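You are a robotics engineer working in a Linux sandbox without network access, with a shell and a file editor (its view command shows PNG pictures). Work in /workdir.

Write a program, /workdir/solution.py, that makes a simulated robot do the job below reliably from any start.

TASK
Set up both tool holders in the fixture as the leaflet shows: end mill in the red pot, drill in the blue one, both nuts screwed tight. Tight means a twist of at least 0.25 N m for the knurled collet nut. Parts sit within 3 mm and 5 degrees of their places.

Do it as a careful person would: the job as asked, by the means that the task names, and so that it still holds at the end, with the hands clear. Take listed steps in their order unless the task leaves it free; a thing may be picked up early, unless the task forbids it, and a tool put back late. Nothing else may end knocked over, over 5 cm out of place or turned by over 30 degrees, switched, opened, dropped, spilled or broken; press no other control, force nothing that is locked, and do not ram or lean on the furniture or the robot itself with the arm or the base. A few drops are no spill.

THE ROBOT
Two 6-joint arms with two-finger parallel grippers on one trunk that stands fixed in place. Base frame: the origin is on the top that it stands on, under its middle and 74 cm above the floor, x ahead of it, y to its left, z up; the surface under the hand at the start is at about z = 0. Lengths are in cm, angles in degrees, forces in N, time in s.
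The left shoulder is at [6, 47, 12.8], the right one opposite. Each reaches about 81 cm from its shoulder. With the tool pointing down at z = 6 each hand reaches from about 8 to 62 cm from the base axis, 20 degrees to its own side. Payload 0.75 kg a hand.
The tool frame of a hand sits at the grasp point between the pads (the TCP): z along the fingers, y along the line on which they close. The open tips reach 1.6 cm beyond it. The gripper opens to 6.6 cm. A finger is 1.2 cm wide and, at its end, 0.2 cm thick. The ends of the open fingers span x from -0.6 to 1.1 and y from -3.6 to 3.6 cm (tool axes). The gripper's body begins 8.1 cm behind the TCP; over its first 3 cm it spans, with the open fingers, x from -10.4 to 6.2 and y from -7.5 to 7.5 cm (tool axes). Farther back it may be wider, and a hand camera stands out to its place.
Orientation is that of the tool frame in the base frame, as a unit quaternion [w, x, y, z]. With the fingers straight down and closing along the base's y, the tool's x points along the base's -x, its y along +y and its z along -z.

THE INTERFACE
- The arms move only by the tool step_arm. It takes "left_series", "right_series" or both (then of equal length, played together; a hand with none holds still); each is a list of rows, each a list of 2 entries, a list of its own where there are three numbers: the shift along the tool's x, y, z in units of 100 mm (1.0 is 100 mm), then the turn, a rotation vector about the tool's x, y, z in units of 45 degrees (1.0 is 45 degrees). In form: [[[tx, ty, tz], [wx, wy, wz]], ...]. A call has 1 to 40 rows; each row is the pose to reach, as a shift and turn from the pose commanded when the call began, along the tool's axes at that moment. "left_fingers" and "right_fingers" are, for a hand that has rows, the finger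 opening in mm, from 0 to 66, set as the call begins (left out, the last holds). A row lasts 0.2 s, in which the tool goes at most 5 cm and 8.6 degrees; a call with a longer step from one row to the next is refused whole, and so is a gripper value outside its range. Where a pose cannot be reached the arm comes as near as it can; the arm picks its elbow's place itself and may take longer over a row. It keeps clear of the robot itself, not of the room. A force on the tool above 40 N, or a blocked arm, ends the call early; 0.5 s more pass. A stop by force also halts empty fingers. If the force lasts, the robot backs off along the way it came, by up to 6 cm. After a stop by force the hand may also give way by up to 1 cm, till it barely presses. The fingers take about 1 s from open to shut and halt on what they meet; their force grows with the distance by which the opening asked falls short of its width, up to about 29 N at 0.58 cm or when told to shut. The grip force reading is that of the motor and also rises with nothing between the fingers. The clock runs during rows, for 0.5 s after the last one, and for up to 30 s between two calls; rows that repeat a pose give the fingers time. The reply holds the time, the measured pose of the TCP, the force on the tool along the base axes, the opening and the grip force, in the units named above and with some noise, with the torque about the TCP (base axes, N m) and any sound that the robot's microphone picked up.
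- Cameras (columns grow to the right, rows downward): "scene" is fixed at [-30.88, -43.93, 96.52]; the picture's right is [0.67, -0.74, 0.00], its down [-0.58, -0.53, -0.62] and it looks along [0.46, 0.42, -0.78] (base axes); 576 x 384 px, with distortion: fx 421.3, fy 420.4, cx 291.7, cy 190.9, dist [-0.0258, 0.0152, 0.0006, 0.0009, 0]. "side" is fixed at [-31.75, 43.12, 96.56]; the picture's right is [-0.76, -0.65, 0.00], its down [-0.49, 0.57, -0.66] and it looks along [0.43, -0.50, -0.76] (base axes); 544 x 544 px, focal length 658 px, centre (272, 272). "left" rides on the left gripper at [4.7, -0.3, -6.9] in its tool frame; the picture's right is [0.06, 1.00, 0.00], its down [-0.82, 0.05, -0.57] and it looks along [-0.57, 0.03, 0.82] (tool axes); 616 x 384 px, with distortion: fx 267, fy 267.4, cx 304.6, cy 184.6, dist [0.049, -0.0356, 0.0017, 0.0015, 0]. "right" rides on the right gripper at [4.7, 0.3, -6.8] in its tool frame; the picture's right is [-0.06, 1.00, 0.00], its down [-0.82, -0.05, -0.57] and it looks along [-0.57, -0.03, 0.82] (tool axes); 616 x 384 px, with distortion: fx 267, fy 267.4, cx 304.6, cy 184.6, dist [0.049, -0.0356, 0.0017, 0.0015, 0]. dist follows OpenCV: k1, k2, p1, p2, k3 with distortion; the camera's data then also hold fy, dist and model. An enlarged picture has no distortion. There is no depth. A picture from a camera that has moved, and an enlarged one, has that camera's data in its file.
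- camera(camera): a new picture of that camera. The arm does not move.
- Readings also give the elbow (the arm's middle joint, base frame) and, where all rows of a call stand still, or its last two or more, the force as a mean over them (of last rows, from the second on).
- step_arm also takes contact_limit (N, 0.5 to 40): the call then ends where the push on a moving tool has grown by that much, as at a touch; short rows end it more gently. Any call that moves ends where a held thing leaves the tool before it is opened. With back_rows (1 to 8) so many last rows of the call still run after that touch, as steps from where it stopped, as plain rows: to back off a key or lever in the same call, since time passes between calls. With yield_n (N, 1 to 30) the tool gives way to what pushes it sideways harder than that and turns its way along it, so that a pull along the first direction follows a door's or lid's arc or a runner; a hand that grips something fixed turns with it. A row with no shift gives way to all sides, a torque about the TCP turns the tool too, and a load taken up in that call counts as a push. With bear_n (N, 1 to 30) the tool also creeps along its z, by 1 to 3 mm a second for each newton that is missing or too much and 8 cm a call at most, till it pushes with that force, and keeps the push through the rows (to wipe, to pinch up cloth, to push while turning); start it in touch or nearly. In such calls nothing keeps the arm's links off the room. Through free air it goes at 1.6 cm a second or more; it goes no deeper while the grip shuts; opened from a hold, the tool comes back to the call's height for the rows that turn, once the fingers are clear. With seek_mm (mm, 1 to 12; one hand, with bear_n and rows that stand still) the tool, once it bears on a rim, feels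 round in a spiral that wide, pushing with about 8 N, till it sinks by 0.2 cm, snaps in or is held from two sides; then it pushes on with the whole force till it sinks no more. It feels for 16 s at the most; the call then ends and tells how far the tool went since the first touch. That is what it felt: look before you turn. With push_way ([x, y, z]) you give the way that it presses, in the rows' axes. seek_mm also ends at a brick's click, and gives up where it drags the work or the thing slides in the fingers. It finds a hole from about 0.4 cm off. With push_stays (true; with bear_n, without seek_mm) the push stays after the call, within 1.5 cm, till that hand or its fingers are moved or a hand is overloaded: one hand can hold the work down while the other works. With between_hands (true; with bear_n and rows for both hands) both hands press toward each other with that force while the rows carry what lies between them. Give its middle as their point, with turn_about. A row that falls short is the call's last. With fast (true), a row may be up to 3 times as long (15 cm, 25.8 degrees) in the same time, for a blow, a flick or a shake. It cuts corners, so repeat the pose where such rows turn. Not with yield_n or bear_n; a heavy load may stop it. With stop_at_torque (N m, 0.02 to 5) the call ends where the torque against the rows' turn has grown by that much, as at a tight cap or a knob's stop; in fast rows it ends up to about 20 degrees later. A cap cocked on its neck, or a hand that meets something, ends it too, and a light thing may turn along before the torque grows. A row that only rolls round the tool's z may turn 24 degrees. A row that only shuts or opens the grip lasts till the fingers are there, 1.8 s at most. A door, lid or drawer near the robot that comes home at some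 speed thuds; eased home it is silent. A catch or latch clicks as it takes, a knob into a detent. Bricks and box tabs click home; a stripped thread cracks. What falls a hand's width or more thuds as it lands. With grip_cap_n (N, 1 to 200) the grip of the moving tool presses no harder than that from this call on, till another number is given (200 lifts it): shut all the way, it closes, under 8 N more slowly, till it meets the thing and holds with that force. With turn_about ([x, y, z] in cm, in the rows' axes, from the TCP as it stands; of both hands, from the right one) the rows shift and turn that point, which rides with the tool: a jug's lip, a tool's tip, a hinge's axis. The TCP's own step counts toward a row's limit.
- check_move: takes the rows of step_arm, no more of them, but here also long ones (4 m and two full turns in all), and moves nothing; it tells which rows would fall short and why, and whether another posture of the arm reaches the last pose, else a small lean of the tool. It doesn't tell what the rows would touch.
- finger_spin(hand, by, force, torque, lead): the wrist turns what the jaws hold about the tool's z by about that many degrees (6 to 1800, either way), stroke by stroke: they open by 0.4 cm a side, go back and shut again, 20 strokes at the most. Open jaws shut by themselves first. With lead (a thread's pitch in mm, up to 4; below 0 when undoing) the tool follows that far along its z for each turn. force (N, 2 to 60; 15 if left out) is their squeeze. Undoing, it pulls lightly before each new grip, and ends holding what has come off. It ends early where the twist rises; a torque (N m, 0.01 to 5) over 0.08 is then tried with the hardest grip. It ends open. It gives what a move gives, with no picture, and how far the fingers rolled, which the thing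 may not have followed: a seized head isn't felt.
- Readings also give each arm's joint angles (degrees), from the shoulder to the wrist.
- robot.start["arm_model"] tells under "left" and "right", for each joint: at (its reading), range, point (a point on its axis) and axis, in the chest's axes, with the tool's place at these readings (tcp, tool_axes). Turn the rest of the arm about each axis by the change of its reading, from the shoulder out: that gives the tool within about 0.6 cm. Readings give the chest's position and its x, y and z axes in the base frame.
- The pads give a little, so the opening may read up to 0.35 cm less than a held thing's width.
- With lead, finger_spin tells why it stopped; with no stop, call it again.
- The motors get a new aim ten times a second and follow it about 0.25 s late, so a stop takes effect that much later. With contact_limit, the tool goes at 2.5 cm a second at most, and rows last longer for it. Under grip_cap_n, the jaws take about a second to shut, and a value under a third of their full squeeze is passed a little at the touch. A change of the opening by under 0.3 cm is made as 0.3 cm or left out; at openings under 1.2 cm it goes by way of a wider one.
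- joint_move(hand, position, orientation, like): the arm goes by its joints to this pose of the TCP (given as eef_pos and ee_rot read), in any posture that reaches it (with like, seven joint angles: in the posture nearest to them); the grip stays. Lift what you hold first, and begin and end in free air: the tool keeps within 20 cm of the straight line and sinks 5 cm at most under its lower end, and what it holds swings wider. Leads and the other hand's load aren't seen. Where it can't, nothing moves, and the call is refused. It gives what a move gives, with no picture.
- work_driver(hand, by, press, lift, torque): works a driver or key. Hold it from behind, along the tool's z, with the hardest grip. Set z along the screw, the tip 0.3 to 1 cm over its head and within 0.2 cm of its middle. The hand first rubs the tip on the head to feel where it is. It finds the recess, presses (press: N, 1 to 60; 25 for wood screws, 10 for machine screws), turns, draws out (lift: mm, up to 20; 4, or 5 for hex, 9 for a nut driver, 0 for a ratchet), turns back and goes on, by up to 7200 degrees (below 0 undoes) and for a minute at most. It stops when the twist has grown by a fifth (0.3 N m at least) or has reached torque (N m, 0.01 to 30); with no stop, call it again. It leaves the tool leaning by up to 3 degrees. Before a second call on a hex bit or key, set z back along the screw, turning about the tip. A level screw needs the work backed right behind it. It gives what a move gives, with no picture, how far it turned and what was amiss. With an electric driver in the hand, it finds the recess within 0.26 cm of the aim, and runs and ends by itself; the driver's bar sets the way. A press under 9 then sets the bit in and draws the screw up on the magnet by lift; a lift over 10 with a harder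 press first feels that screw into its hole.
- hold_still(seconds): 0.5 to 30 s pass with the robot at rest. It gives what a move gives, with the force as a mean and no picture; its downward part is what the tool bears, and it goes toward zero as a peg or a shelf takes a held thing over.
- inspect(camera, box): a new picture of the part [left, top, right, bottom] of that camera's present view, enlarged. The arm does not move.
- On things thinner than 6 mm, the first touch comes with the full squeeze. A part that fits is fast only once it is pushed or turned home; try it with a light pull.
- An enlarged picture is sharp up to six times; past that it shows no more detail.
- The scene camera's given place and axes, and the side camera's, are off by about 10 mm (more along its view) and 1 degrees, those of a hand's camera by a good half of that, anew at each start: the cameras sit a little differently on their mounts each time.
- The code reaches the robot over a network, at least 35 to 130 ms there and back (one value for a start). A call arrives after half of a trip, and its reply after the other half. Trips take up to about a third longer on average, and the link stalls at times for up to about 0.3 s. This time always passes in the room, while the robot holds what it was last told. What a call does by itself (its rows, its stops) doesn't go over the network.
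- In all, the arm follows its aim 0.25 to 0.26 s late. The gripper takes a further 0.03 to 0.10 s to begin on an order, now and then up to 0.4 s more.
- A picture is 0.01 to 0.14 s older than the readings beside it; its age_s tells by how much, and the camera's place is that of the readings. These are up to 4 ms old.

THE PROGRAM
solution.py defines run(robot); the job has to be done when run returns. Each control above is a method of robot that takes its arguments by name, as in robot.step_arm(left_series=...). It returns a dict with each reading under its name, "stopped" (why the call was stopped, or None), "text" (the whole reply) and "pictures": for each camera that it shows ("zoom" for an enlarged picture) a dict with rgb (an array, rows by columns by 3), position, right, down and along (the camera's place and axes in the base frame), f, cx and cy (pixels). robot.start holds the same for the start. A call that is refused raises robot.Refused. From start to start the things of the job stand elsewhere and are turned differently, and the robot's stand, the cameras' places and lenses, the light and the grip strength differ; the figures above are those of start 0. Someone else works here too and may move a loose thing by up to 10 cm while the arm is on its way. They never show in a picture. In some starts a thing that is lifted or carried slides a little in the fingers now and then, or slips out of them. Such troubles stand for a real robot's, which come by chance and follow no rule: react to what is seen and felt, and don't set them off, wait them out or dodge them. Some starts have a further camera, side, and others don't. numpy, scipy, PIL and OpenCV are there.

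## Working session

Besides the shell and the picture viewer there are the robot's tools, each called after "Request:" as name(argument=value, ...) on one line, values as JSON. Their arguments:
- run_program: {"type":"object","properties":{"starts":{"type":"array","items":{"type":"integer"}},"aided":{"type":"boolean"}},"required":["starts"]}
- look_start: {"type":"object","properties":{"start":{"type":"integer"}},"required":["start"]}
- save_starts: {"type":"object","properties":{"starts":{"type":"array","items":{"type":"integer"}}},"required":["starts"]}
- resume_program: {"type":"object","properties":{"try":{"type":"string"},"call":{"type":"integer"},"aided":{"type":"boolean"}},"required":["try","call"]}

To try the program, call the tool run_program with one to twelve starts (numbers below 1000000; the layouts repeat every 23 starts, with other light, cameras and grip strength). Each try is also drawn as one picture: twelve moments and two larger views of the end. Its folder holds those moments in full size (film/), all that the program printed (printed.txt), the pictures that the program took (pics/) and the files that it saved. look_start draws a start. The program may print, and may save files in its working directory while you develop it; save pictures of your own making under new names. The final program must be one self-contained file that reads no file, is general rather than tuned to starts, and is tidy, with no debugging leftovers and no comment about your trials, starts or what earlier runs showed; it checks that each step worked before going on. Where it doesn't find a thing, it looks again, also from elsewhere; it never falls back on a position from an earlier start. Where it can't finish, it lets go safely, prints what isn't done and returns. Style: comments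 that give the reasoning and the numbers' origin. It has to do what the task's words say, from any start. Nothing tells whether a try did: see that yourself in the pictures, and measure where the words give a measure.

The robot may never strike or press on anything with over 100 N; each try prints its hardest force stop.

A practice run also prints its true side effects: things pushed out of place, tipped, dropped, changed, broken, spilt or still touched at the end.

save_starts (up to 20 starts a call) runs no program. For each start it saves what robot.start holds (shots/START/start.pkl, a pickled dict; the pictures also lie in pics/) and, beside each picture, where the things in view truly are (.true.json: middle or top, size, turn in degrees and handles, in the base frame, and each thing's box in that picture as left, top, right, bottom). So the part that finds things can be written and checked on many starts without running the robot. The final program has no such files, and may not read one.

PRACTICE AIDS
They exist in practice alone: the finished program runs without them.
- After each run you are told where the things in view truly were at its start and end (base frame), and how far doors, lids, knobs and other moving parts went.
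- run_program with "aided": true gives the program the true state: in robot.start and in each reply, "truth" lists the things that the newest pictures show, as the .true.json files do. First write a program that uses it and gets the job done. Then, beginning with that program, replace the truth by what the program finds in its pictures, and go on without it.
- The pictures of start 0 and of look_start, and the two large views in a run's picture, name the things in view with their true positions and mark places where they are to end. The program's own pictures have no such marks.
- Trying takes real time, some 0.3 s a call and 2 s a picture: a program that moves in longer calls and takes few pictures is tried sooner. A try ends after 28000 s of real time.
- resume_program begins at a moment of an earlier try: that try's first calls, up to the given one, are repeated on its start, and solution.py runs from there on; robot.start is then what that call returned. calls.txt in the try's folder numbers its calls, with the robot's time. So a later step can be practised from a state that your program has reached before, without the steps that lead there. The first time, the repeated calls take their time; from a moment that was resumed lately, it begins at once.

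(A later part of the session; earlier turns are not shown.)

```bash
cd /workdir && cat src/00_head* src/10_geom* src/20_solids* src/25_shapes*
```

```text
"""Set up two tool holders in the tightening fixture, in the order of the leaflet.

Lengths are in cm and angles in radians unless a name or comment says otherwise. A pose is a
4x4 matrix. The world frame is the robot's base frame, with the table top at z = 0.
"""
from collections import namedtuple
from contextlib import suppress
from copy import copy
from functools import cached_property, lru_cache
from itertools import product

import cv2
import numpy as np
from scipy.spatial import ConvexHull
from scipy.spatial.transform import Rotation

DEG = np.pi / 180
X, Y, Z = np.eye(3)
RNG = np.random.default_rng(0)
# ---------------------------------------------------------------------------------------------
# Poses. All of these take stacks of arguments as well as single ones.
# ---------------------------------------------------------------------------------------------

def unit(v):
    return v / (np.linalg.norm(v, axis=-1, keepdims=True) + 1e-12)


def pose(shift=(0, 0, 0), turn=(0, 0, 0)):
    """The pose with this origin and this rotation vector."""
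    shift, turn = np.broadcast_arrays(np.asarray(shift, float), np.asarray(turn, float))
    T = np.zeros(shift.shape[:-1] + (4, 4))
    R = Rotation.from_rotvec(turn.reshape(-1, 3).copy()).as_matrix()
    T[..., :3, :3] = R.reshape(shift.shape + (3,))
    T[..., :3, 3] = shift
    T[..., 3, 3] = 1
    return T


def spin(axis, angle):
    return pose(turn=np.multiply.outer(angle, axis))


def twist(x):
    """The pose for six numbers: a shift and a rotation vector."""
    return pose(x[..., :3], x[..., 3:])


def untwist(T):
    turn = Rotation.from_matrix(T[..., :3, :3].reshape(-1, 3, 3)).as_rotvec()
    return np.concatenate([T[..., :3, 3], turn.reshape(T.shape[:-2] + (3,))], -1)


def inverse(T):
    out = T.copy()
    out[..., :3, :3] = np.swapaxes(T[..., :3, :3], -1, -2)
    out[..., :3, 3:] = -out[..., :3, :3] @ T[..., :3, 3:]
    return out


def rotate(T, vectors):
    return np.asarray(vectors, float) @ np.swapaxes(T[..., :3, :3], -1, -2)


def place(T, points):
    """Points, given in the frame T, in the frame that T is given in."""
    points = np.asarray(points, float)
    return rotate(T, points) + (T[..., None, :3, 3] if points.ndim > 1 else T[..., :3, 3])


def aligning(a, b):
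    """The smallest turn that takes direction a to direction b."""
    axis = np.cross(a, b)
    return pose(turn=unit(axis) * np.arctan2(np.linalg.norm(axis), a @ b))


def angle_between(a, b):
    return np.arccos(np.clip((unit(a) * unit(b)).sum(-1), -1, 1))


def heading(v):
    return np.arctan2(v[..., 1], v[..., 0])


def wrap(angle, period=2 * np.pi):
    return (angle + period / 2) % period - period / 2


def grid(*axes):
    return np.stack(np.meshgrid(*axes, indexing='ij'), -1).reshape(-1, len(axes))
# ---------------------------------------------------------------------------------------------
# Solids. One description serves to predict pictures, to fit edges and to keep clear.
# ---------------------------------------------------------------------------------------------

# How each surface looks next to the table top, which cancels a camera's gain and colour cast:
# mean and spread of log(red/green), log(blue/green) and log brightness, less the table's.
PAINTS = {
    'table': ((0.00, 0.00, -0.05), (0.04, 0.03, 0.28)),
    'steel': ((0.24, 0.09, 0.30), (0.05, 0.04, 0.45)),
    'mirror': ((0.22, 0.05, -0.05), (0.10, 0.07, 0.35)),  # upright steel, showing what is below
    'black': ((0.24, 0.11, -0.75), (0.06, 0.05, 0.38)),
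    'cream': ((0.31, -0.05, 0.35), (0.03, 0.03, 0.35)),
    'red': ((1.05, -0.02, -0.55), (0.35, 0.08, 0.38)),
    'blue': ((-0.20, 0.55, -0.50), (0.26, 0.20, 0.35)),
    'gold': ((0.42, -0.72, -0.45), (0.10, 0.30, 0.55)),
    'violet': ((0.30, 0.20, -0.60), (0.06, 0.07, 0.42)),
    # The last three may show any colour in places: the leaflet has pictures of the parts on it.
    'paper': ((0.27, 0.06, 0.40), (0.03, 0.03, 0.35)),
    'bore': ((0.26, 0.07, -0.50), (0.06, 0.10, 0.60)),
    'other': ((0.22, 0.08, -0.20), (0.15, 0.15, 0.80)),
}
PAINT = {name: i for i, name in enumerate(PAINTS)}


def line_points(a, b, step):
    """Rows of point and direction along a straight edge."""
    count = int(np.clip(np.linalg.norm(b - a) / step, 1, 30))
    along = (np.arange(count)[:, None] + 0.5) / count
    return np.c_[a + along * (b - a), np.tile(unit(b - a), (count, 1))]


class Hull:
    """The convex hull of some corners."""
    cone = (0, 0, 1e3, 0)

    def __init__(self, paint, corners):
        self.paint = paint
        self.corners = np.array(corners, float)
        self.planes = np.unique(ConvexHull(self.corners).equations.round(6), axis=0)

    def creases(self, step):
        on = np.abs(self.corners @ self.planes[:, :3].T + self.planes[:, 3]) < 1e-3
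        return [line_points(self.corners[i], self.corners[j], step)
                for i in range(len(on)) for j in range(i) if (on[i] & on[j]).sum() > 1]

    def limbs(self, eye, step):
        return []


def block(paint, xs, ys, zs):
    return Hull(paint, grid(xs, ys, zs))


class Drum:
    """An upright cone or cylinder from (z, radius) low to high, perhaps cut off by a plane."""

    def __init__(self, paint, low, high, x=0.0, y=0.0, cut=None, rims=(True, True)):
        self.paint, self.ends, self.rims = paint, (low, high), rims
        slope = (high[1] - low[1]) / (high[0] - low[0])
        self.cone = (x, y, low[1] - slope * low[0], slope)
        self.planes = np.array([(0, 0, -1, low[0]), (0, 0, 1, -high[0])] + ([cut] if cut else []))
        self.corners = np.vstack([grid((x - r, x + r), (y - r, y + r), (z,)) for z, r in self.ends])

    def rim(self, end, angles):
        z, r = self.ends[end]
        c, s = np.cos(angles), np.sin(angles)
        return np.c_[self.cone[0] + r * c, self.cone[1] + r * s, 0 * c + z, -s, c, 0 * c]

    def uncut(self, rows):
        return rows[(rows[:, :3] @ self.planes[:, :3].T + self.planes[:, 3] < 1e-6).all(1)]

    def creases(self, step):
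        counts = [max(int(2 * np.pi * r / step), 8) for z, r in self.ends]
        rows = [self.uncut(self.rim(end, np.arange(n) * 2 * np.pi / n))
                for end, n in enumerate(counts) if self.rims[end]]
        if len(self.planes) > 2 and rows:
            cut = self.planes[2]
            angles = heading(cut) + np.arccos(-cut[3] / self.ends[0][1]) * np.array([1, -1])
            (a, b), (c, d) = self.rim(0, angles)[:, :3], self.rim(1, angles)[:, :3]
            rows += [line_points(*ends, step / 2) for ends in ((a, b), (c, d), (a, c), (b, d))]
        return rows

    def limbs(self, eye, step):
        """The two lines where rays from the eye graze the mantle."""
        x, y, radius, slope = self.cone
        off = eye - (x, y, 0)
        cosine = (radius + slope * eye[2]) / (np.hypot(off[0], off[1]) + 1e-9)
        if abs(cosine) >= 1 or self.ends[1][0] - self.ends[0][0] < step / 2:
            return []
        angles = heading(off) + np.arccos(cosine) * np.array([1, -1])
        return [self.uncut(line_points(a[:3], b[:3], step))
                for a, b in zip(self.rim(0, angles), self.rim(1, angles))]


def lathe(paint, profile, **more):
    """Drums along a profile of (z, radius) corners."""
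    return [Drum(paint, a, b, rims=(i == 0 or profile[i - 1][0] == a[0], True), **more)
            for i, (a, b) in enumerate(zip(profile, profile[1:])) if b[0] > a[0]]


def mouth(paint, z, radius, **more):
    """The opening of a bore, which for the eye is a disc on the face."""
    return Drum(paint, (z - 0.004, radius), (z + 0.004, radius), rims=(False, True), **more)


def sphere_points(count):
    i = np.arange(count) + 0.5
    z, angle = 1 - 2 * i / count, i * np.pi * (3 - 5 ** 0.5)
    return np.c_[np.sqrt(1 - z * z) * np.cos(angle), np.sqrt(1 - z * z) * np.sin(angle), z]


def some(points, count):
    return points[RNG.permutation(len(points))[:count]]


BEARINGS = sphere_points(160)  # 16 degrees apart: a solid looks much the same within that.


class Solid:
    """A union of convex pieces; step is the spacing of the points along its edges."""

    def __init__(self, pieces, step=0.5):
        self.pieces, self.step = pieces, step
        sides = max(len(p.planes) for p in pieces)
        planes = np.array([np.resize(p.planes, (sides, 4)) for p in pieces])
        self.normals = planes[..., :3].transpose(1, 2, 0)
        self.offsets = planes[..., 3].T[:, None]
        self.cones = np.array([p.cone for p in pieces], float).T
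        self.paints = np.array([PAINT[p.paint] for p in pieces])
        corners = np.vstack([p.corners for p in pieces])
        self.low, self.high = corners.min(0), corners.max(0)
        self.middle = (self.low + self.high) / 2
        self.radius = np.linalg.norm(self.high - self.middle)

    def gap(self, points):
        """Distance from the surface, below 0 inside; it errs on the small side off corners.
        Beyond 7 cm (an arm's thickness and its margin), the distance from the bounding box will do."""
        gaps = np.linalg.norm(points - np.clip(points, self.low, self.high), axis=-1)
        near = gaps < 7
        P = points[near]
        x, y, radius, slope = self.cones
        mantle = np.hypot(P[:, :1] - x, P[:, 1:2] - y) - radius - slope * P[:, 2:]
        faces = (P @ self.normals + self.offsets).max(0)
        exact = np.maximum(faces, mantle / np.hypot(1, slope)).min(1)
        gaps[near] = np.where(gaps[near] > 0, np.maximum(exact, gaps[near]), exact)
        return gaps

    def cast(self, eye, rays, shrink=0.0):
        """Distance to the first hit along each unit ray (inf for none), and the paint there."""
        depth, paint = np.full(len(rays), np.inf), np.zeros(len(rays), int)
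        off = self.middle - eye
        near = off @ off - np.maximum(rays @ off, 0) ** 2 < self.radius ** 2
        D = rays[near]
        rate = D @ self.normals + 1e-12
        t = -((eye @ self.normals)[:, None] + self.offsets + shrink) / rate
        enter = np.where(rate < 0, t, -np.inf).max(0)
        leave = np.where(rate > 0, t, np.inf).min(0)
        x, y, radius, slope = self.cones
        x, y, radius = eye[0] - x, eye[1] - y, radius + slope * eye[2] - shrink
        widen = slope * D[:, 2:]
        a = D[:, :1] ** 2 + D[:, 1:2] ** 2 - widen ** 2 + 1e-12
        b = x * D[:, :1] + y * D[:, 1:2] - radius * widen
        square = b * b - a * (x * x + y * y - radius ** 2)
        root = np.sqrt(np.maximum(square, 0))
        enter = np.maximum(enter, np.where((a > 0) | (widen > 0), (-b - root) / a, -np.inf))
        leave = np.minimum(leave, np.where((a > 0) | (widen < 0), (-b + root) / a, np.inf))
        enter[(enter >= leave) | (leave < 0)] = np.inf
        depth[near], paint[near] = enter.min(1), self.paints[enter.argmin(1)]
        return depth, paint

    @cached_property
    def creases(self):
        return np.vstack([rows for p in self.pieces for rows in p.creases(self.step)])

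    def hides(self, eye, points):
        reach = np.linalg.norm(points - eye, axis=1)
        return self.cast(eye, unit(points - eye), shrink=0.012)[0] < reach

    def outline(self, eye):
        """Rows of point and direction on the edges that are seen from the eye."""
        limbs = [rows for p in self.pieces for rows in p.limbs(eye, self.step)]
        rows = np.vstack([self.creases] + limbs)
        return rows[~self.hides(eye, rows[:, :3])]

    @cached_property
    def glimpses(self):
        """From each bearing: 64 surface points, their paints, 64 edge rows and the area shown."""
        out = []
        for bearing in BEARINGS:
            eye = self.middle + bearing * max(20, 3 * self.radius)
            side = unit(np.cross(bearing, Z if abs(bearing[2]) < 0.99 else X))
            axes = np.array([side, np.cross(bearing, side)])
            spread = (grid(*zip(self.low, self.high)) - self.middle) @ axes.T
            size = spread.max(0) * 1.1
            rays = unit(self.middle + (grid(*[np.linspace(-1, 1, 24)] * 2) * size) @ axes - eye)
            depth, paint = self.cast(eye, rays)
            hit = np.flatnonzero(depth < np.inf)
            pick = np.resize(RNG.permutation(hit), 64)
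            edges = self.outline(eye)
            out.append((eye + rays[pick] * depth[pick, None], paint[pick],
                        edges[np.resize(RNG.permutation(len(edges)), 64)],
                        size.prod() * len(hit)))
        points, paints, edges, area = map(np.array, zip(*out))
        return points, paints, edges, area / area.mean()

    @cached_property
    def skin(self):
        """Some 250 points all over the surface."""
        return np.vstack([some(self.creases[:, :3], 90), self.glimpses[0][:, 0]])


class Thing:
    """A solid at a pose in the world. berth is the extra room that the arms must leave it."""

    def __init__(self, solid, T=np.eye(4), berth=0.0):
        self.solid, self.T, self.berth = solid, T, berth

    @property
    def middle(self):
        return place(self.T, self.solid.middle)

    def gap(self, points):
        return self.solid.gap(place(inverse(self.T), points))

    def cast(self, eye, rays):
        back = inverse(self.T)
        return self.solid.cast(place(back, eye), rotate(back, rays))

    def hides(self, eye, points):
        back = inverse(self.T)
        return self.solid.hides(place(back, eye), place(back, points))
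# ---------------------------------------------------------------------------------------------
# The things of the job. Sizes were measured by fitting these solids to close-up pictures.
# A turned part has its z along its axis, with z = 0 at the end that goes down.
# ---------------------------------------------------------------------------------------------

POT_X = {'red': -4.5, 'blue': 4.5}


def make_fixture():
    """A plate with a label, and two pots, each with a coloured band and two keys along x."""
    pieces = [block('black', (-9.98, 9.98), (-5.5, 5.5), (0.34, 1.47)),
              block('paper', (-3.23, 3.23), (-5.07, -3.73), (1.466, 1.474))]
    for colour, x in POT_X.items():
        pieces += [Drum('mirror', (1.47, 3.1), (5.45, 3.1), x),
                   Drum(colour, (5.45, 3.1), (8.25, 3.1), x, rims=(False, True)),
                   Drum('steel', (8.25, 3.1), (8.95, 3.1), x, rims=(False, True)),
                   mouth('bore', 8.95, 1.6, x=x)]
        pieces += [block('black', (x + s * 1.8, x + s * 2.85), (-0.71, 0.71), (8.95, 9.9))
                   for s in (1, -1)]
    return Solid(pieces, 0.6)


def make_holder():
    """Pull stud, 7:24 taper, grooved flange with two slots along x, and threaded nose."""
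    pieces = lathe('black', [(0, 0.22), (0.33, 0.55), (0.55, 0.55), (0.75, 0.35), (1.86, 0.35),
                             (1.86, 0.74), (2.4, 0.74)])
    pieces += [Drum('steel', (2.4, 0.88), (7.23, 1.6)),
               Drum('black', (7.23, 1.6), (9.21, 1.6), rims=(False, False))]
    for cut in ((0, 1, 0, 0.8), (0, -1, 0, 0.8)):
        pieces += [Drum('black', (7.23, 2.3), (8.0, 2.3), cut=cut),
                   Drum('black', (8.0, 1.95), (8.71, 1.95), cut=cut, rims=(False, False)),
                   Drum('black', (8.71, 2.3), (9.21, 2.3), cut=cut)]
    pieces += lathe('steel', [(9.21, 1.6), (11.45, 1.6), (12.9, 1.58)])
    return Solid(pieces + [mouth('bore', 12.9, 1.28)], 0.3)


def make_collet(colour, hole):
    """An 8 degree cone, a coloured band and a chamfered face."""
    return Solid([Drum('mirror', (0, 0.95), (2.24, 1.26), rims=(True, False)),
                  Drum(colour, (2.24, 1.265), (3.16, 1.265)),
                  Drum('steel', (3.16, 1.26), (3.4, 1.0), rims=(False, True)),
                  mouth('bore', 3.4, hole + 0.12), mouth('bore', 0, hole)], 0.15)


def make_cutter(paint, radius, length):
    """A plain shank and coated flutes, whose notched end has no clean rim."""
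    return Solid([Drum('mirror', (0, radius), (4.3, radius)),
                  Drum(paint, (4.3, radius), (length, radius), rims=(False, False))], 0.06)


def make_nut():
    return Solid(lathe('black', [(0, 2.06), (1.93, 2.06), (2.4, 1.8)])
                 + [mouth('bore', 2.4, 0.956), mouth('bore', 0, 1.6)], 0.2)


def make_stand():
    pieces = [block('cream', (-4.52, 4.52), (-8.54, 8.54), (0.2, 1.17))]
    for y in (4.22, -4.22):
        pieces += [Drum('cream', (1.17, 2.3), (8.62, 2.3), y=y), mouth('bore', 8.62, 1.64, y=y)]
    return Solid(pieces, 0.6)


def make_board():
    return Solid([block('cream', (-6.76, 6.76), (-9.51, 9.51), (0.3, 2.05))], 0.6)


def make_leaflet():
    """A card that faces -y and leans on a prop."""
    def sheet(*ends):
        return Hull('paper', [(x, y + d, z) for x in (-21.1, 21.1) for y, z in ends for d in (0, 0.2)])

    return Solid([sheet((-9.3, 0), (5.4, 26.6)), sheet((10.8, 0), (0.5, 17.4))], 1.5)


FIXTURE, HOLDER, NUT = make_fixture(), make_holder(), make_nut()
STAND, BOARD, LEAFLET = make_stand(), make_board(), make_leaflet()
COLLETS = {'red': make_collet('red', 0.6), 'blue': make_collet('blue', 0.4)}
CUTTERS = {'red': make_cutter('violet', 0.6, 8.3), 'blue': make_cutter('gold', 0.4, 8.2)}

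# Where the board holds each kind of part. Its two ends look alike, so both are listed.
BOARD_PLACES = {'collet': grid((-3.5, 3.5), (-6.2, 6.2), (0.8,)), 'nut': grid((-3.5, 3.5), (0,), (2.08,)),
                'cutter': grid((-3.5, 3.5), (-6.8, 6.8), (0.8,))}

TABLE = Thing(Solid([block('table', (-22, 58), (-65, 58), (-5, 0))]))
# What is fixed round the robot, as seen by the fixed cameras and rounded outward: the two walls
# and the lamp on the left one, the mast between the arms, and the arms' own feet. The robot
# refuses to come within about a centimetre of its own parts.
ROOM = [Thing(Solid([block('other', (-60, 70), (56.5, 70), (0, 100))])),
        Thing(Solid([block('other', (56.5, 70), (-100, 70), (0, 100))])),
        Thing(Solid([block('other', (-14, 0), (50, 58), (40, 100))])),
        Thing(Solid([block('other', (-20, -1), (-9, 9), (58, 78))])),
        Thing(Solid([Drum('other', (0, 4.7), (5, 4.7)), Drum('other', (5, 4.2), (11, 3.2))]), berth=0.4),
        Thing(Solid([Hull('other', np.vstack([grid((-3.2, 1.8), (-2.3, 2.3), (9,)),
                                              grid((-19, -13), (-3, 3), (57,))]))]), berth=0.9)]
ROOM += [Thing(solid, pose((6, y, 0)), berth) for y in (47, -47) for solid, berth in (
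    (Solid([Drum('other', (0, 10.3), (1, 10.3)), block('other', (-21, -6), (-5.5, 5.5), (0, 5.5))]), 0.0),
    (Solid([Drum('other', (1, 6.5), (10, 6.5))]), 1.0))]


def finger_corners(back):
    """Cross-section of the +y finger, that far behind its tip, for a shut gripper."""
    return grid((-0.1 - 0.364 * back, 0.9 + 0.196 * back), (0.101 * back, 0.169 + 0.445 * back), (1.6 - back,))


def make_fingers(opening):
    corners = np.vstack([finger_corners(0), finger_corners(8)]) + (0, opening / 2, 0)
    flare = grid((-1, 2.3), (0.6, 5.5), (-3.6, -6)) + (0, opening / 2, 0)
    return Solid([Hull('black', c * (1, s, 1)) for s in (1, -1) for c in (corners, flare)])


class FingerEdges:
    """The finger edges that the hand's camera sees sharply, for finding where the camera sits."""
    middle = np.zeros(3)

    def __init__(self, opening):
        tip = finger_corners(0)
        lines = [(tip[0], tip[2]), (tip[0], finger_corners(5)[0]), (tip[3], finger_corners(2.5)[3])]
        self.rows = np.vstack([line_points(*((np.array(ends) + (0, opening / 2, 0)) * (1, s, 1)), 0.15)
                               for ends in lines for s in (1, -1)])

    def outline(self, eye):
        return self.rows
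```

```bash
cd /workdir && cat src/30_vision*
```

```text
# ---------------------------------------------------------------------------------------------
# Seeing: colours say roughly where a solid is, edges say exactly where.
# ---------------------------------------------------------------------------------------------

def colour_features(rgb):
    """log(red/green), log(blue/green) and log brightness, at half size to calm the grain."""
    log = np.log(cv2.pyrDown(rgb.astype(np.float32)) + 4)
    return np.dstack([log[..., 0] - log[..., 1], log[..., 2] - log[..., 1], log.mean(-1)])


def table_colour(features, otherwise):
    """Features of the green table top, if a twentieth of the picture shows it."""
    green = (features[..., 0] < -0.14) & (features[..., 1] < 0.1) & (features[..., 2] > 3.6)
    return np.median(features[green], 0) if green.mean() > 0.05 else otherwise


class View:
    """A picture from a hand's camera, made free of distortion."""

    def __init__(self, picture, arm):
        self.arm, self.q, self.opening, self.load = arm, arm.q, arm.opening, arm.load
        self.f, self.centre = picture['f'], np.array([picture['cx'], picture['cy']])
        self.rgb = np.ascontiguousarray(picture['rgb'])
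        if picture.get('dist') is not None:
            lens, ideal = [np.array([[self.f, 0, self.centre[0]], [0, fy, self.centre[1]], [0, 0, 1]])
                           for fy in (picture['fy'], self.f)]
            self.rgb = cv2.undistort(self.rgb, lens, np.array(picture['dist'], float), None, ideal)
        self.smooth = cv2.GaussianBlur(self.rgb.astype(np.float32), (0, 0), 0.8)
        self.size = np.array(self.rgb.shape[1::-1])
        # An edge has to stand well clear of this camera's grain (grey levels per pixel).
        slope = np.linalg.norm(self.smooth[:, 2:] - self.smooth[:, :-2], axis=2) / 2
        self.faint = max(2.0, 3 * np.median(slope))
        self.place()

    def place(self):
        """Take the camera's pose from the arm's present calibration."""
        self.tool = self.arm.tool_at(self.q, self.load)
        self.T = self.tool @ self.arm.mount
        self.eye = self.T[:3, 3]

    def as_if(self, other):
        """This picture as if taken where the other was. A held part shows alike from anywhere."""
        twin = copy(self)
        twin.tool, twin.T, twin.eye = other.tool, other.T, other.eye
        return twin

    def project(self, points):
        """Pixels of points given in the camera's frame."""
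        return self.f * points[..., :2] / np.maximum(points[..., 2:], 1e-3) + self.centre

    def cells(self, points):
        """Row and column of points in the half-size maps, and which lie in the picture."""
        uv = self.project(points)
        inside = ((uv > 3) & (uv < self.size - 4)).all(-1)
        cell = (np.where(inside[..., None], uv, 0) / 2 + 0.5).astype(int)
        return cell[..., 1], cell[..., 0], inside

    @cached_property
    def rays(self):
        vu = grid(np.arange(0, self.size[1], 2), np.arange(0, self.size[0], 2))
        return unit(np.c_[(vu[:, ::-1] - self.centre) / self.f, np.ones(len(vu))])

    def as_map(self, values):
        return values.reshape((self.size[::-1] + 1) // 2)

    @cached_property
    def cover(self):
        """Distance to the hand's own fingers in each cell, their outline widened by 4 px."""
        mount = self.arm.mount
        depth = make_fingers(self.opening).cast(mount[:3, 3], rotate(mount, self.rays))[0]
        return cv2.erode(self.as_map(np.minimum(depth, 1e3)).astype(np.float32), np.ones((5, 5)))

    def shows(self, points):
        """Which points (camera frame) are in the picture and not behind a finger."""
        row, column, inside = self.cells(points)
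        return inside & (np.linalg.norm(points, axis=-1) < self.cover[row, column])

    @cached_property
    def likeness(self):
        """Log likelihood of each paint in each cell; a twentieth of the cells may be anything."""
        features = colour_features(self.rgb)
        features -= table_colour(features, self.arm.table_colour)
        maps = np.array([np.exp(-0.5 * (((features - mean) / spread) ** 2).sum(-1)) / np.prod(spread)
                         for mean, spread in PAINTS.values()])
        return np.log(maps + 0.05 * maps[PAINT['other']] + 0.05).astype(np.float32)

    def expect(self, known):
        """Work out how much better each paint explains each cell than the known things do."""
        rays = rotate(self.T, self.rays)
        depth, paint = np.full(len(rays), 1e3), np.full(len(rays), PAINT['other'])
        for thing in known:
            hit, colour = thing.cast(self.eye, rays)
            paint = np.where(hit < depth, colour, paint)
            depth = np.minimum(hit, depth)
        paint = np.where(self.cover < self.as_map(depth), PAINT['black'], self.as_map(paint))
        # A cell is explained by what is expected within one cell of it, or, 3 less well, by
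        # anything at all.
        anything = self.likeness.max(0)
        explained = anything - 3
        for index in np.unique(paint):
            near = cv2.dilate((paint == index).astype(np.uint8), np.ones((3, 3))) > 0
            like = self.likeness[index] if index < PAINT['paper'] else anything - 0.7
            explained = np.where(near, np.maximum(explained, like), explained)
        self.evidence = np.clip(self.likeness - explained, -3, 3) / 3
        # A mirror may show any colour, so no colour tells much against it.
        self.evidence[PAINT['mirror']].clip(-0.3, None, out=self.evidence[PAINT['mirror']])
        self.depth = np.minimum(self.as_map(depth) + 0.2, self.cover)

    @cached_property
    def edge_distance(self):
        """For 8 edge directions, the distance in px from each cell to the nearest such edge."""
        gx, gy = (cv2.Sobel(self.smooth, cv2.CV_32F, *order) / 8 for order in ((1, 0), (0, 1)))
        channel = (gx * gx + gy * gy).argmax(-1)[..., None]
        gx, gy = (np.take_along_axis(g, channel, -1)[..., 0] for g in (gx, gy))
        edge = cv2.Canny((gx * 40).astype(np.int16), (gy * 40).astype(np.int16),
                         25 * self.faint, 50 * self.faint, L2gradient=True) > 0
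        sector = np.arctan2(gx, -gy) / np.pi * 8
        masks = [~(edge & (np.abs(wrap(sector - k, 8)) < 0.85)) for k in range(8)]
        return np.array([cv2.distanceTransform(mask.astype(np.uint8), cv2.DIST_L2, 3)
                         for mask in masks]).clip(0, 30).astype(np.float16)

    def glimpse(self, solid, local):
        """For poses in the camera's frame: the colour evidence at the solid's 64 points, which
        of these show, their paints, its 64 edge rows, and the area that it turns to the camera."""
        bearing = ((inverse(local)[:, :3, 3] - solid.middle) @ BEARINGS.T).argmax(1)
        points, paints, edges, area = (part[bearing] for part in solid.glimpses)
        points = place(local, points)
        row, column, seen = self.cells(points)
        seen &= np.linalg.norm(points, axis=-1) < self.depth[row, column]
        return self.evidence[paints, row, column] * seen, seen, paints, edges, area

    def rate(self, solid, poses, reach=None):
        """How well the solid fits here at each pose, from -1 to 1: by colour, and by edges
        within reach px if that is given. What is hidden or out of the picture counts 0."""
        local = inverse(self.T) @ poses
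        evidence, _, _, edges, area = self.glimpse(solid, local)
        score = evidence.mean(1) * area
        if reach is None:
            return score
        points = place(local, edges[..., :3])
        row, column, seen = self.cells(points)
        seen &= np.linalg.norm(points, axis=-1) < self.depth[row, column] + 0.2
        uv = self.project(points)
        along = self.project(points + 0.01 * rotate(local, edges[..., 3:])) - uv
        sector = np.round(heading(along) / np.pi * 8).astype(int) % 8
        uv = np.where(seen[..., None], uv + 0.5, 0).astype(int)
        near = 1 - np.minimum(self.edge_distance[sector, uv[..., 1], uv[..., 0]] / reach, 1)
        return (score + 2 * ((near - 0.25) * seen).mean(1)) / 2

    def witness(self, solid, T):
        """The best rating within 6 mm of T across the line of sight, and the pose that has it.
        Far from the fixture, an arm's calibration may be off by that much."""
        shifts = grid(*[np.linspace(-0.6, 0.6, 9)] * 2, (0,))
        poses = pose(rotate(self.T, shifts)) @ T
        scores = self.rate(solid, poses, 3) - 0.1 * np.linalg.norm(shifts, axis=1)
        return scores.max(), poses[scores.argmax()]

    @cached_property
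    def texture(self):
        """The direction of the brightness slope, as a doubled angle so that its sign is lost."""
        shade = np.log(self.smooth.mean(-1) + 10)
        gx, gy = (cv2.Sobel(shade, cv2.CV_32F, *order) / 8 for order in ((1, 0), (0, 1)))
        return np.dstack([gx * gx - gy * gy, 2 * gx * gy]) / (gx * gx + gy * gy + 0.02 ** 2)[..., None]

    def repeats(self, earlier, thing):
        """Whether a held thing shows just where it did in an earlier view. In any light, its
        texture then matches 1.5 to 3 times as well as when the one picture is shifted by 4 px."""
        shown = self.as_map(thing.cast(self.eye, rotate(self.T, self.rays))[0]) < self.cover - 0.5
        mask = cv2.resize(shown.astype(np.float32), tuple(self.size), interpolation=cv2.INTER_NEAREST)
        now, then = (view.texture * mask[..., None] for view in (self, earlier))
        matches = np.array([(now * np.roll(then, shift, 0)).sum() for shift in (0, 1, -1, 2, -2, 4, -4, 8, -8)])
        return matches.argmax() == 0 and matches[0] > 1.3 * matches[5:].max()

    def edge_offsets(self, uv, normals, reach):
        """Distance along each normal to the likeliest edge within reach px, nan for none."""
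        steps = np.arange(-reach - 1, reach + 1.01, 0.5)
        lines = uv[:, None] + normals[:, None] * steps[:, None]
        aside = normals[:, None, ::-1] * (1.5, -1.5)
        profile = sum(cv2.remap(self.smooth, (lines + k * aside).astype(np.float32), None,
                                cv2.INTER_LINEAR, borderMode=cv2.BORDER_REPLICATE)
                      for k in (-1, 0, 1)) / 3
        slope = np.linalg.norm(profile[:, 2:] - profile[:, :-2], axis=2)
        before, here, after = slope[:, :-2], slope[:, 1:-1], slope[:, 2:]
        peak = (here >= before) & (here > after) & (here > self.faint)
        merit = peak * np.minimum(here, 20) * np.exp(-0.5 * (steps[2:-2] / (0.6 * reach)) ** 2)
        best = np.arange(len(uv)), merit.argmax(1)
        bend = np.minimum(before + after - 2 * here, -1e-6)[best]
        offset = steps[2:-2][best[1]] + 0.25 * (before - after)[best] / bend
        return np.where(merit[best] > 0, offset, np.nan)

    def edge_errors(self, solid, T, others, reach):
        """For the solid's visible edge points: px to the picture's edges, and how these change
        with a twist of the solid about its middle, along the world's axes."""
        rows = solid.outline(place(inverse(T), self.eye))
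        world = place(T, rows[:, :3])
        local = place(inverse(self.T), world)
        seen = self.shows(local) if others is not None else self.cells(local)[2]
        for thing in others or ():
            seen[seen] = ~thing.hides(self.eye, world[seen])
        if not seen.any():
            return np.zeros(0), np.zeros((0, 6))
        world, local = world[seen], local[seen]
        uv = self.project(local)
        along = unit(self.project(local + 0.01 * rotate(inverse(self.T) @ T, rows[seen, 3:])) - uv)
        normals = along[:, ::-1] * (1, -1)
        slope = np.c_[normals, -(normals * local[:, :2]).sum(1) / local[:, 2]] * self.f / local[:, 2:]
        slope = rotate(self.T, slope)
        lever = world - place(T, solid.middle)
        return self.edge_offsets(uv, normals, reach), np.c_[slope, np.cross(lever, slope)]


def nudged(solid, T, x):
    """The pose T after the twists x about the solid's middle, along the world's axes."""
    middle = pose(place(T, solid.middle))
    return middle @ twist(x) @ inverse(middle) @ T


def rate(solid, poses, views, reach=None):
    return sum(view.rate(solid, poses, reach) for view in views)


def agreement(solid, poses, views, mark):
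    """The mean evidence for the paint mark (or for all) where the solid would show it, at a pose
    for each view. Near views count for far more, as small patches blur from afar."""
    evidence, seen, paints = np.array(
        [view.glimpse(solid, inverse(view.T) @ T[None])[:3] for view, T in zip(views, poses)]).swapaxes(0, 1)
    distances = np.linalg.norm([view.eye for view in views] - place(poses, solid.middle), axis=1)
    marked = seen * (30 / np.maximum(distances, 15)[:, None, None]) ** 4
    if mark is not None:
        marked *= paints == PAINT[mark]
    return (evidence * marked).sum() / (marked.sum() + 1)


def freedom(solid, T, frame, sizes):
    """A spread for the solid at T, from the sizes of its twists about another frame's axes."""
    axes = frame[:3, :3]
    lever = place(T, solid.middle) - frame[:3, 3]
    return np.block([[axes, np.cross(axes.T, lever).T], [np.zeros((3, 3)), axes]]) * sizes


def polish(solid, poses, views, spread):
    """The best pose near the given ones, by random trials that close in on it round by round."""
    for reach, scale, keep in ((10, 1, 12), (7, 0.5, 8), (5, 0.25, 5), (4, 0.12, 3), (3, 0.06, 1)):
        parents = poses[RNG.integers(len(poses), size=400)]
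        steps = RNG.normal(size=(400, 6)) @ spread.T * scale
        poses = np.concatenate([poses, nudged(solid, parents, steps)])
        scores = rate(solid, poses, views, reach)
        poses = poses[np.argsort(-scores)[:keep]]
    return poses[0], scores.max()


class Fit:
    """A solid's pose fitted to edges. The columns of spread are twists that it may be off by.

    support is the share of its visible edge points that lie within a pixel of a picture's edge,
    count their number, and weight the inverse covariance of the twist that the edges give."""

    def __init__(self, solid, guess, views, others, spread, reaches=(5, 4, 3, 2, 2)):
        prior = np.linalg.inv(spread @ spread.T)
        self.T, moved = guess, np.zeros(6)
        for reach in reaches:
            errors, slopes = map(np.concatenate, zip(
                *[view.edge_errors(solid, self.T, others, reach) for view in views]))
            found = np.isfinite(errors)
            errors, slopes, step = errors[found], slopes[found], np.zeros(6)
            for _ in range(4):
                # Cauchy weights, as some matches are wrong. Neighbours err alike, so one point
                # is trusted to 1 px only, though it is found to about a quarter of that.
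                trust = 1 / (1 + ((errors - slopes @ step) / (0.25 * reach)) ** 2)
                self.weight = slopes.T @ (trust[:, None] * slopes)
                step = np.linalg.solve(self.weight + prior, slopes.T @ (trust * errors) - prior @ moved)
            self.T, moved = nudged(solid, self.T, step), moved + step
        self.count = len(found)
        self.support = (np.abs(errors - slopes @ step) < 1).sum() / max(self.count, 1)


def resting(solid, heights, tilts=(0,), yaws=1):
    """Poses with the solid's middle over the origin at these heights, leaning by these degrees."""
    height, tilt, yaw = grid(heights, tilts, np.arange(yaws) * 2 * np.pi / yaws).T
    return pose(np.outer(height, Z)) @ spin(Z, yaw) @ spin(Y, tilt * DEG) @ pose(-solid.middle)


def search(solid, rests, spots, views, spread, count=3):
    """The best few poses for a solid, trying each rest at each spot (x, y).

    Spots where the pictures show nothing new in the solid's colours are passed over."""
    paints = np.unique(solid.paints[solid.paints != PAINT['other']])
    heights = place(rests, solid.middle)[:, 2].round(1)
    novelty = [cv2.blur(view.evidence[paints].max(0), (3, 3)) for view in views]
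    poses = []
    for height in np.unique(heights):
        points, hope = np.c_[spots, np.full(len(spots), height)], 0
        for view, novel in zip(views, novelty):
            local = place(inverse(view.T), points)
            row, column, seen = view.cells(local)
            seen &= np.linalg.norm(local, axis=1) < view.depth[row, column] + solid.radius / 3
            hope = hope + novel[row, column] * seen
        best = np.argsort(-hope)[:min((hope > 0).sum(), 4000 // (heights == height).sum())]
        poses.append((pose(points[best] * (1, 1, 0))[:, None] @ rests[heights == height]).reshape(-1, 4, 4))
    poses = np.concatenate(poses)
    if not len(poses):
        return []
    scores, middles, found = rate(solid, poses, views), place(poses, solid.middle), []
    while len(found) < count and len(poses):
        near = np.linalg.norm(middles - middles[scores.argmax()], axis=1) < 0.4 * solid.radius
        T, score = polish(solid, poses[near][np.argsort(-scores[near])[:8]], views, spread)
        found.append((score, T))
        poses, scores, middles = poses[~near], scores[~near], middles[~near]
    return [T for _, T in sorted(found, key=lambda item: -item[0])]
```

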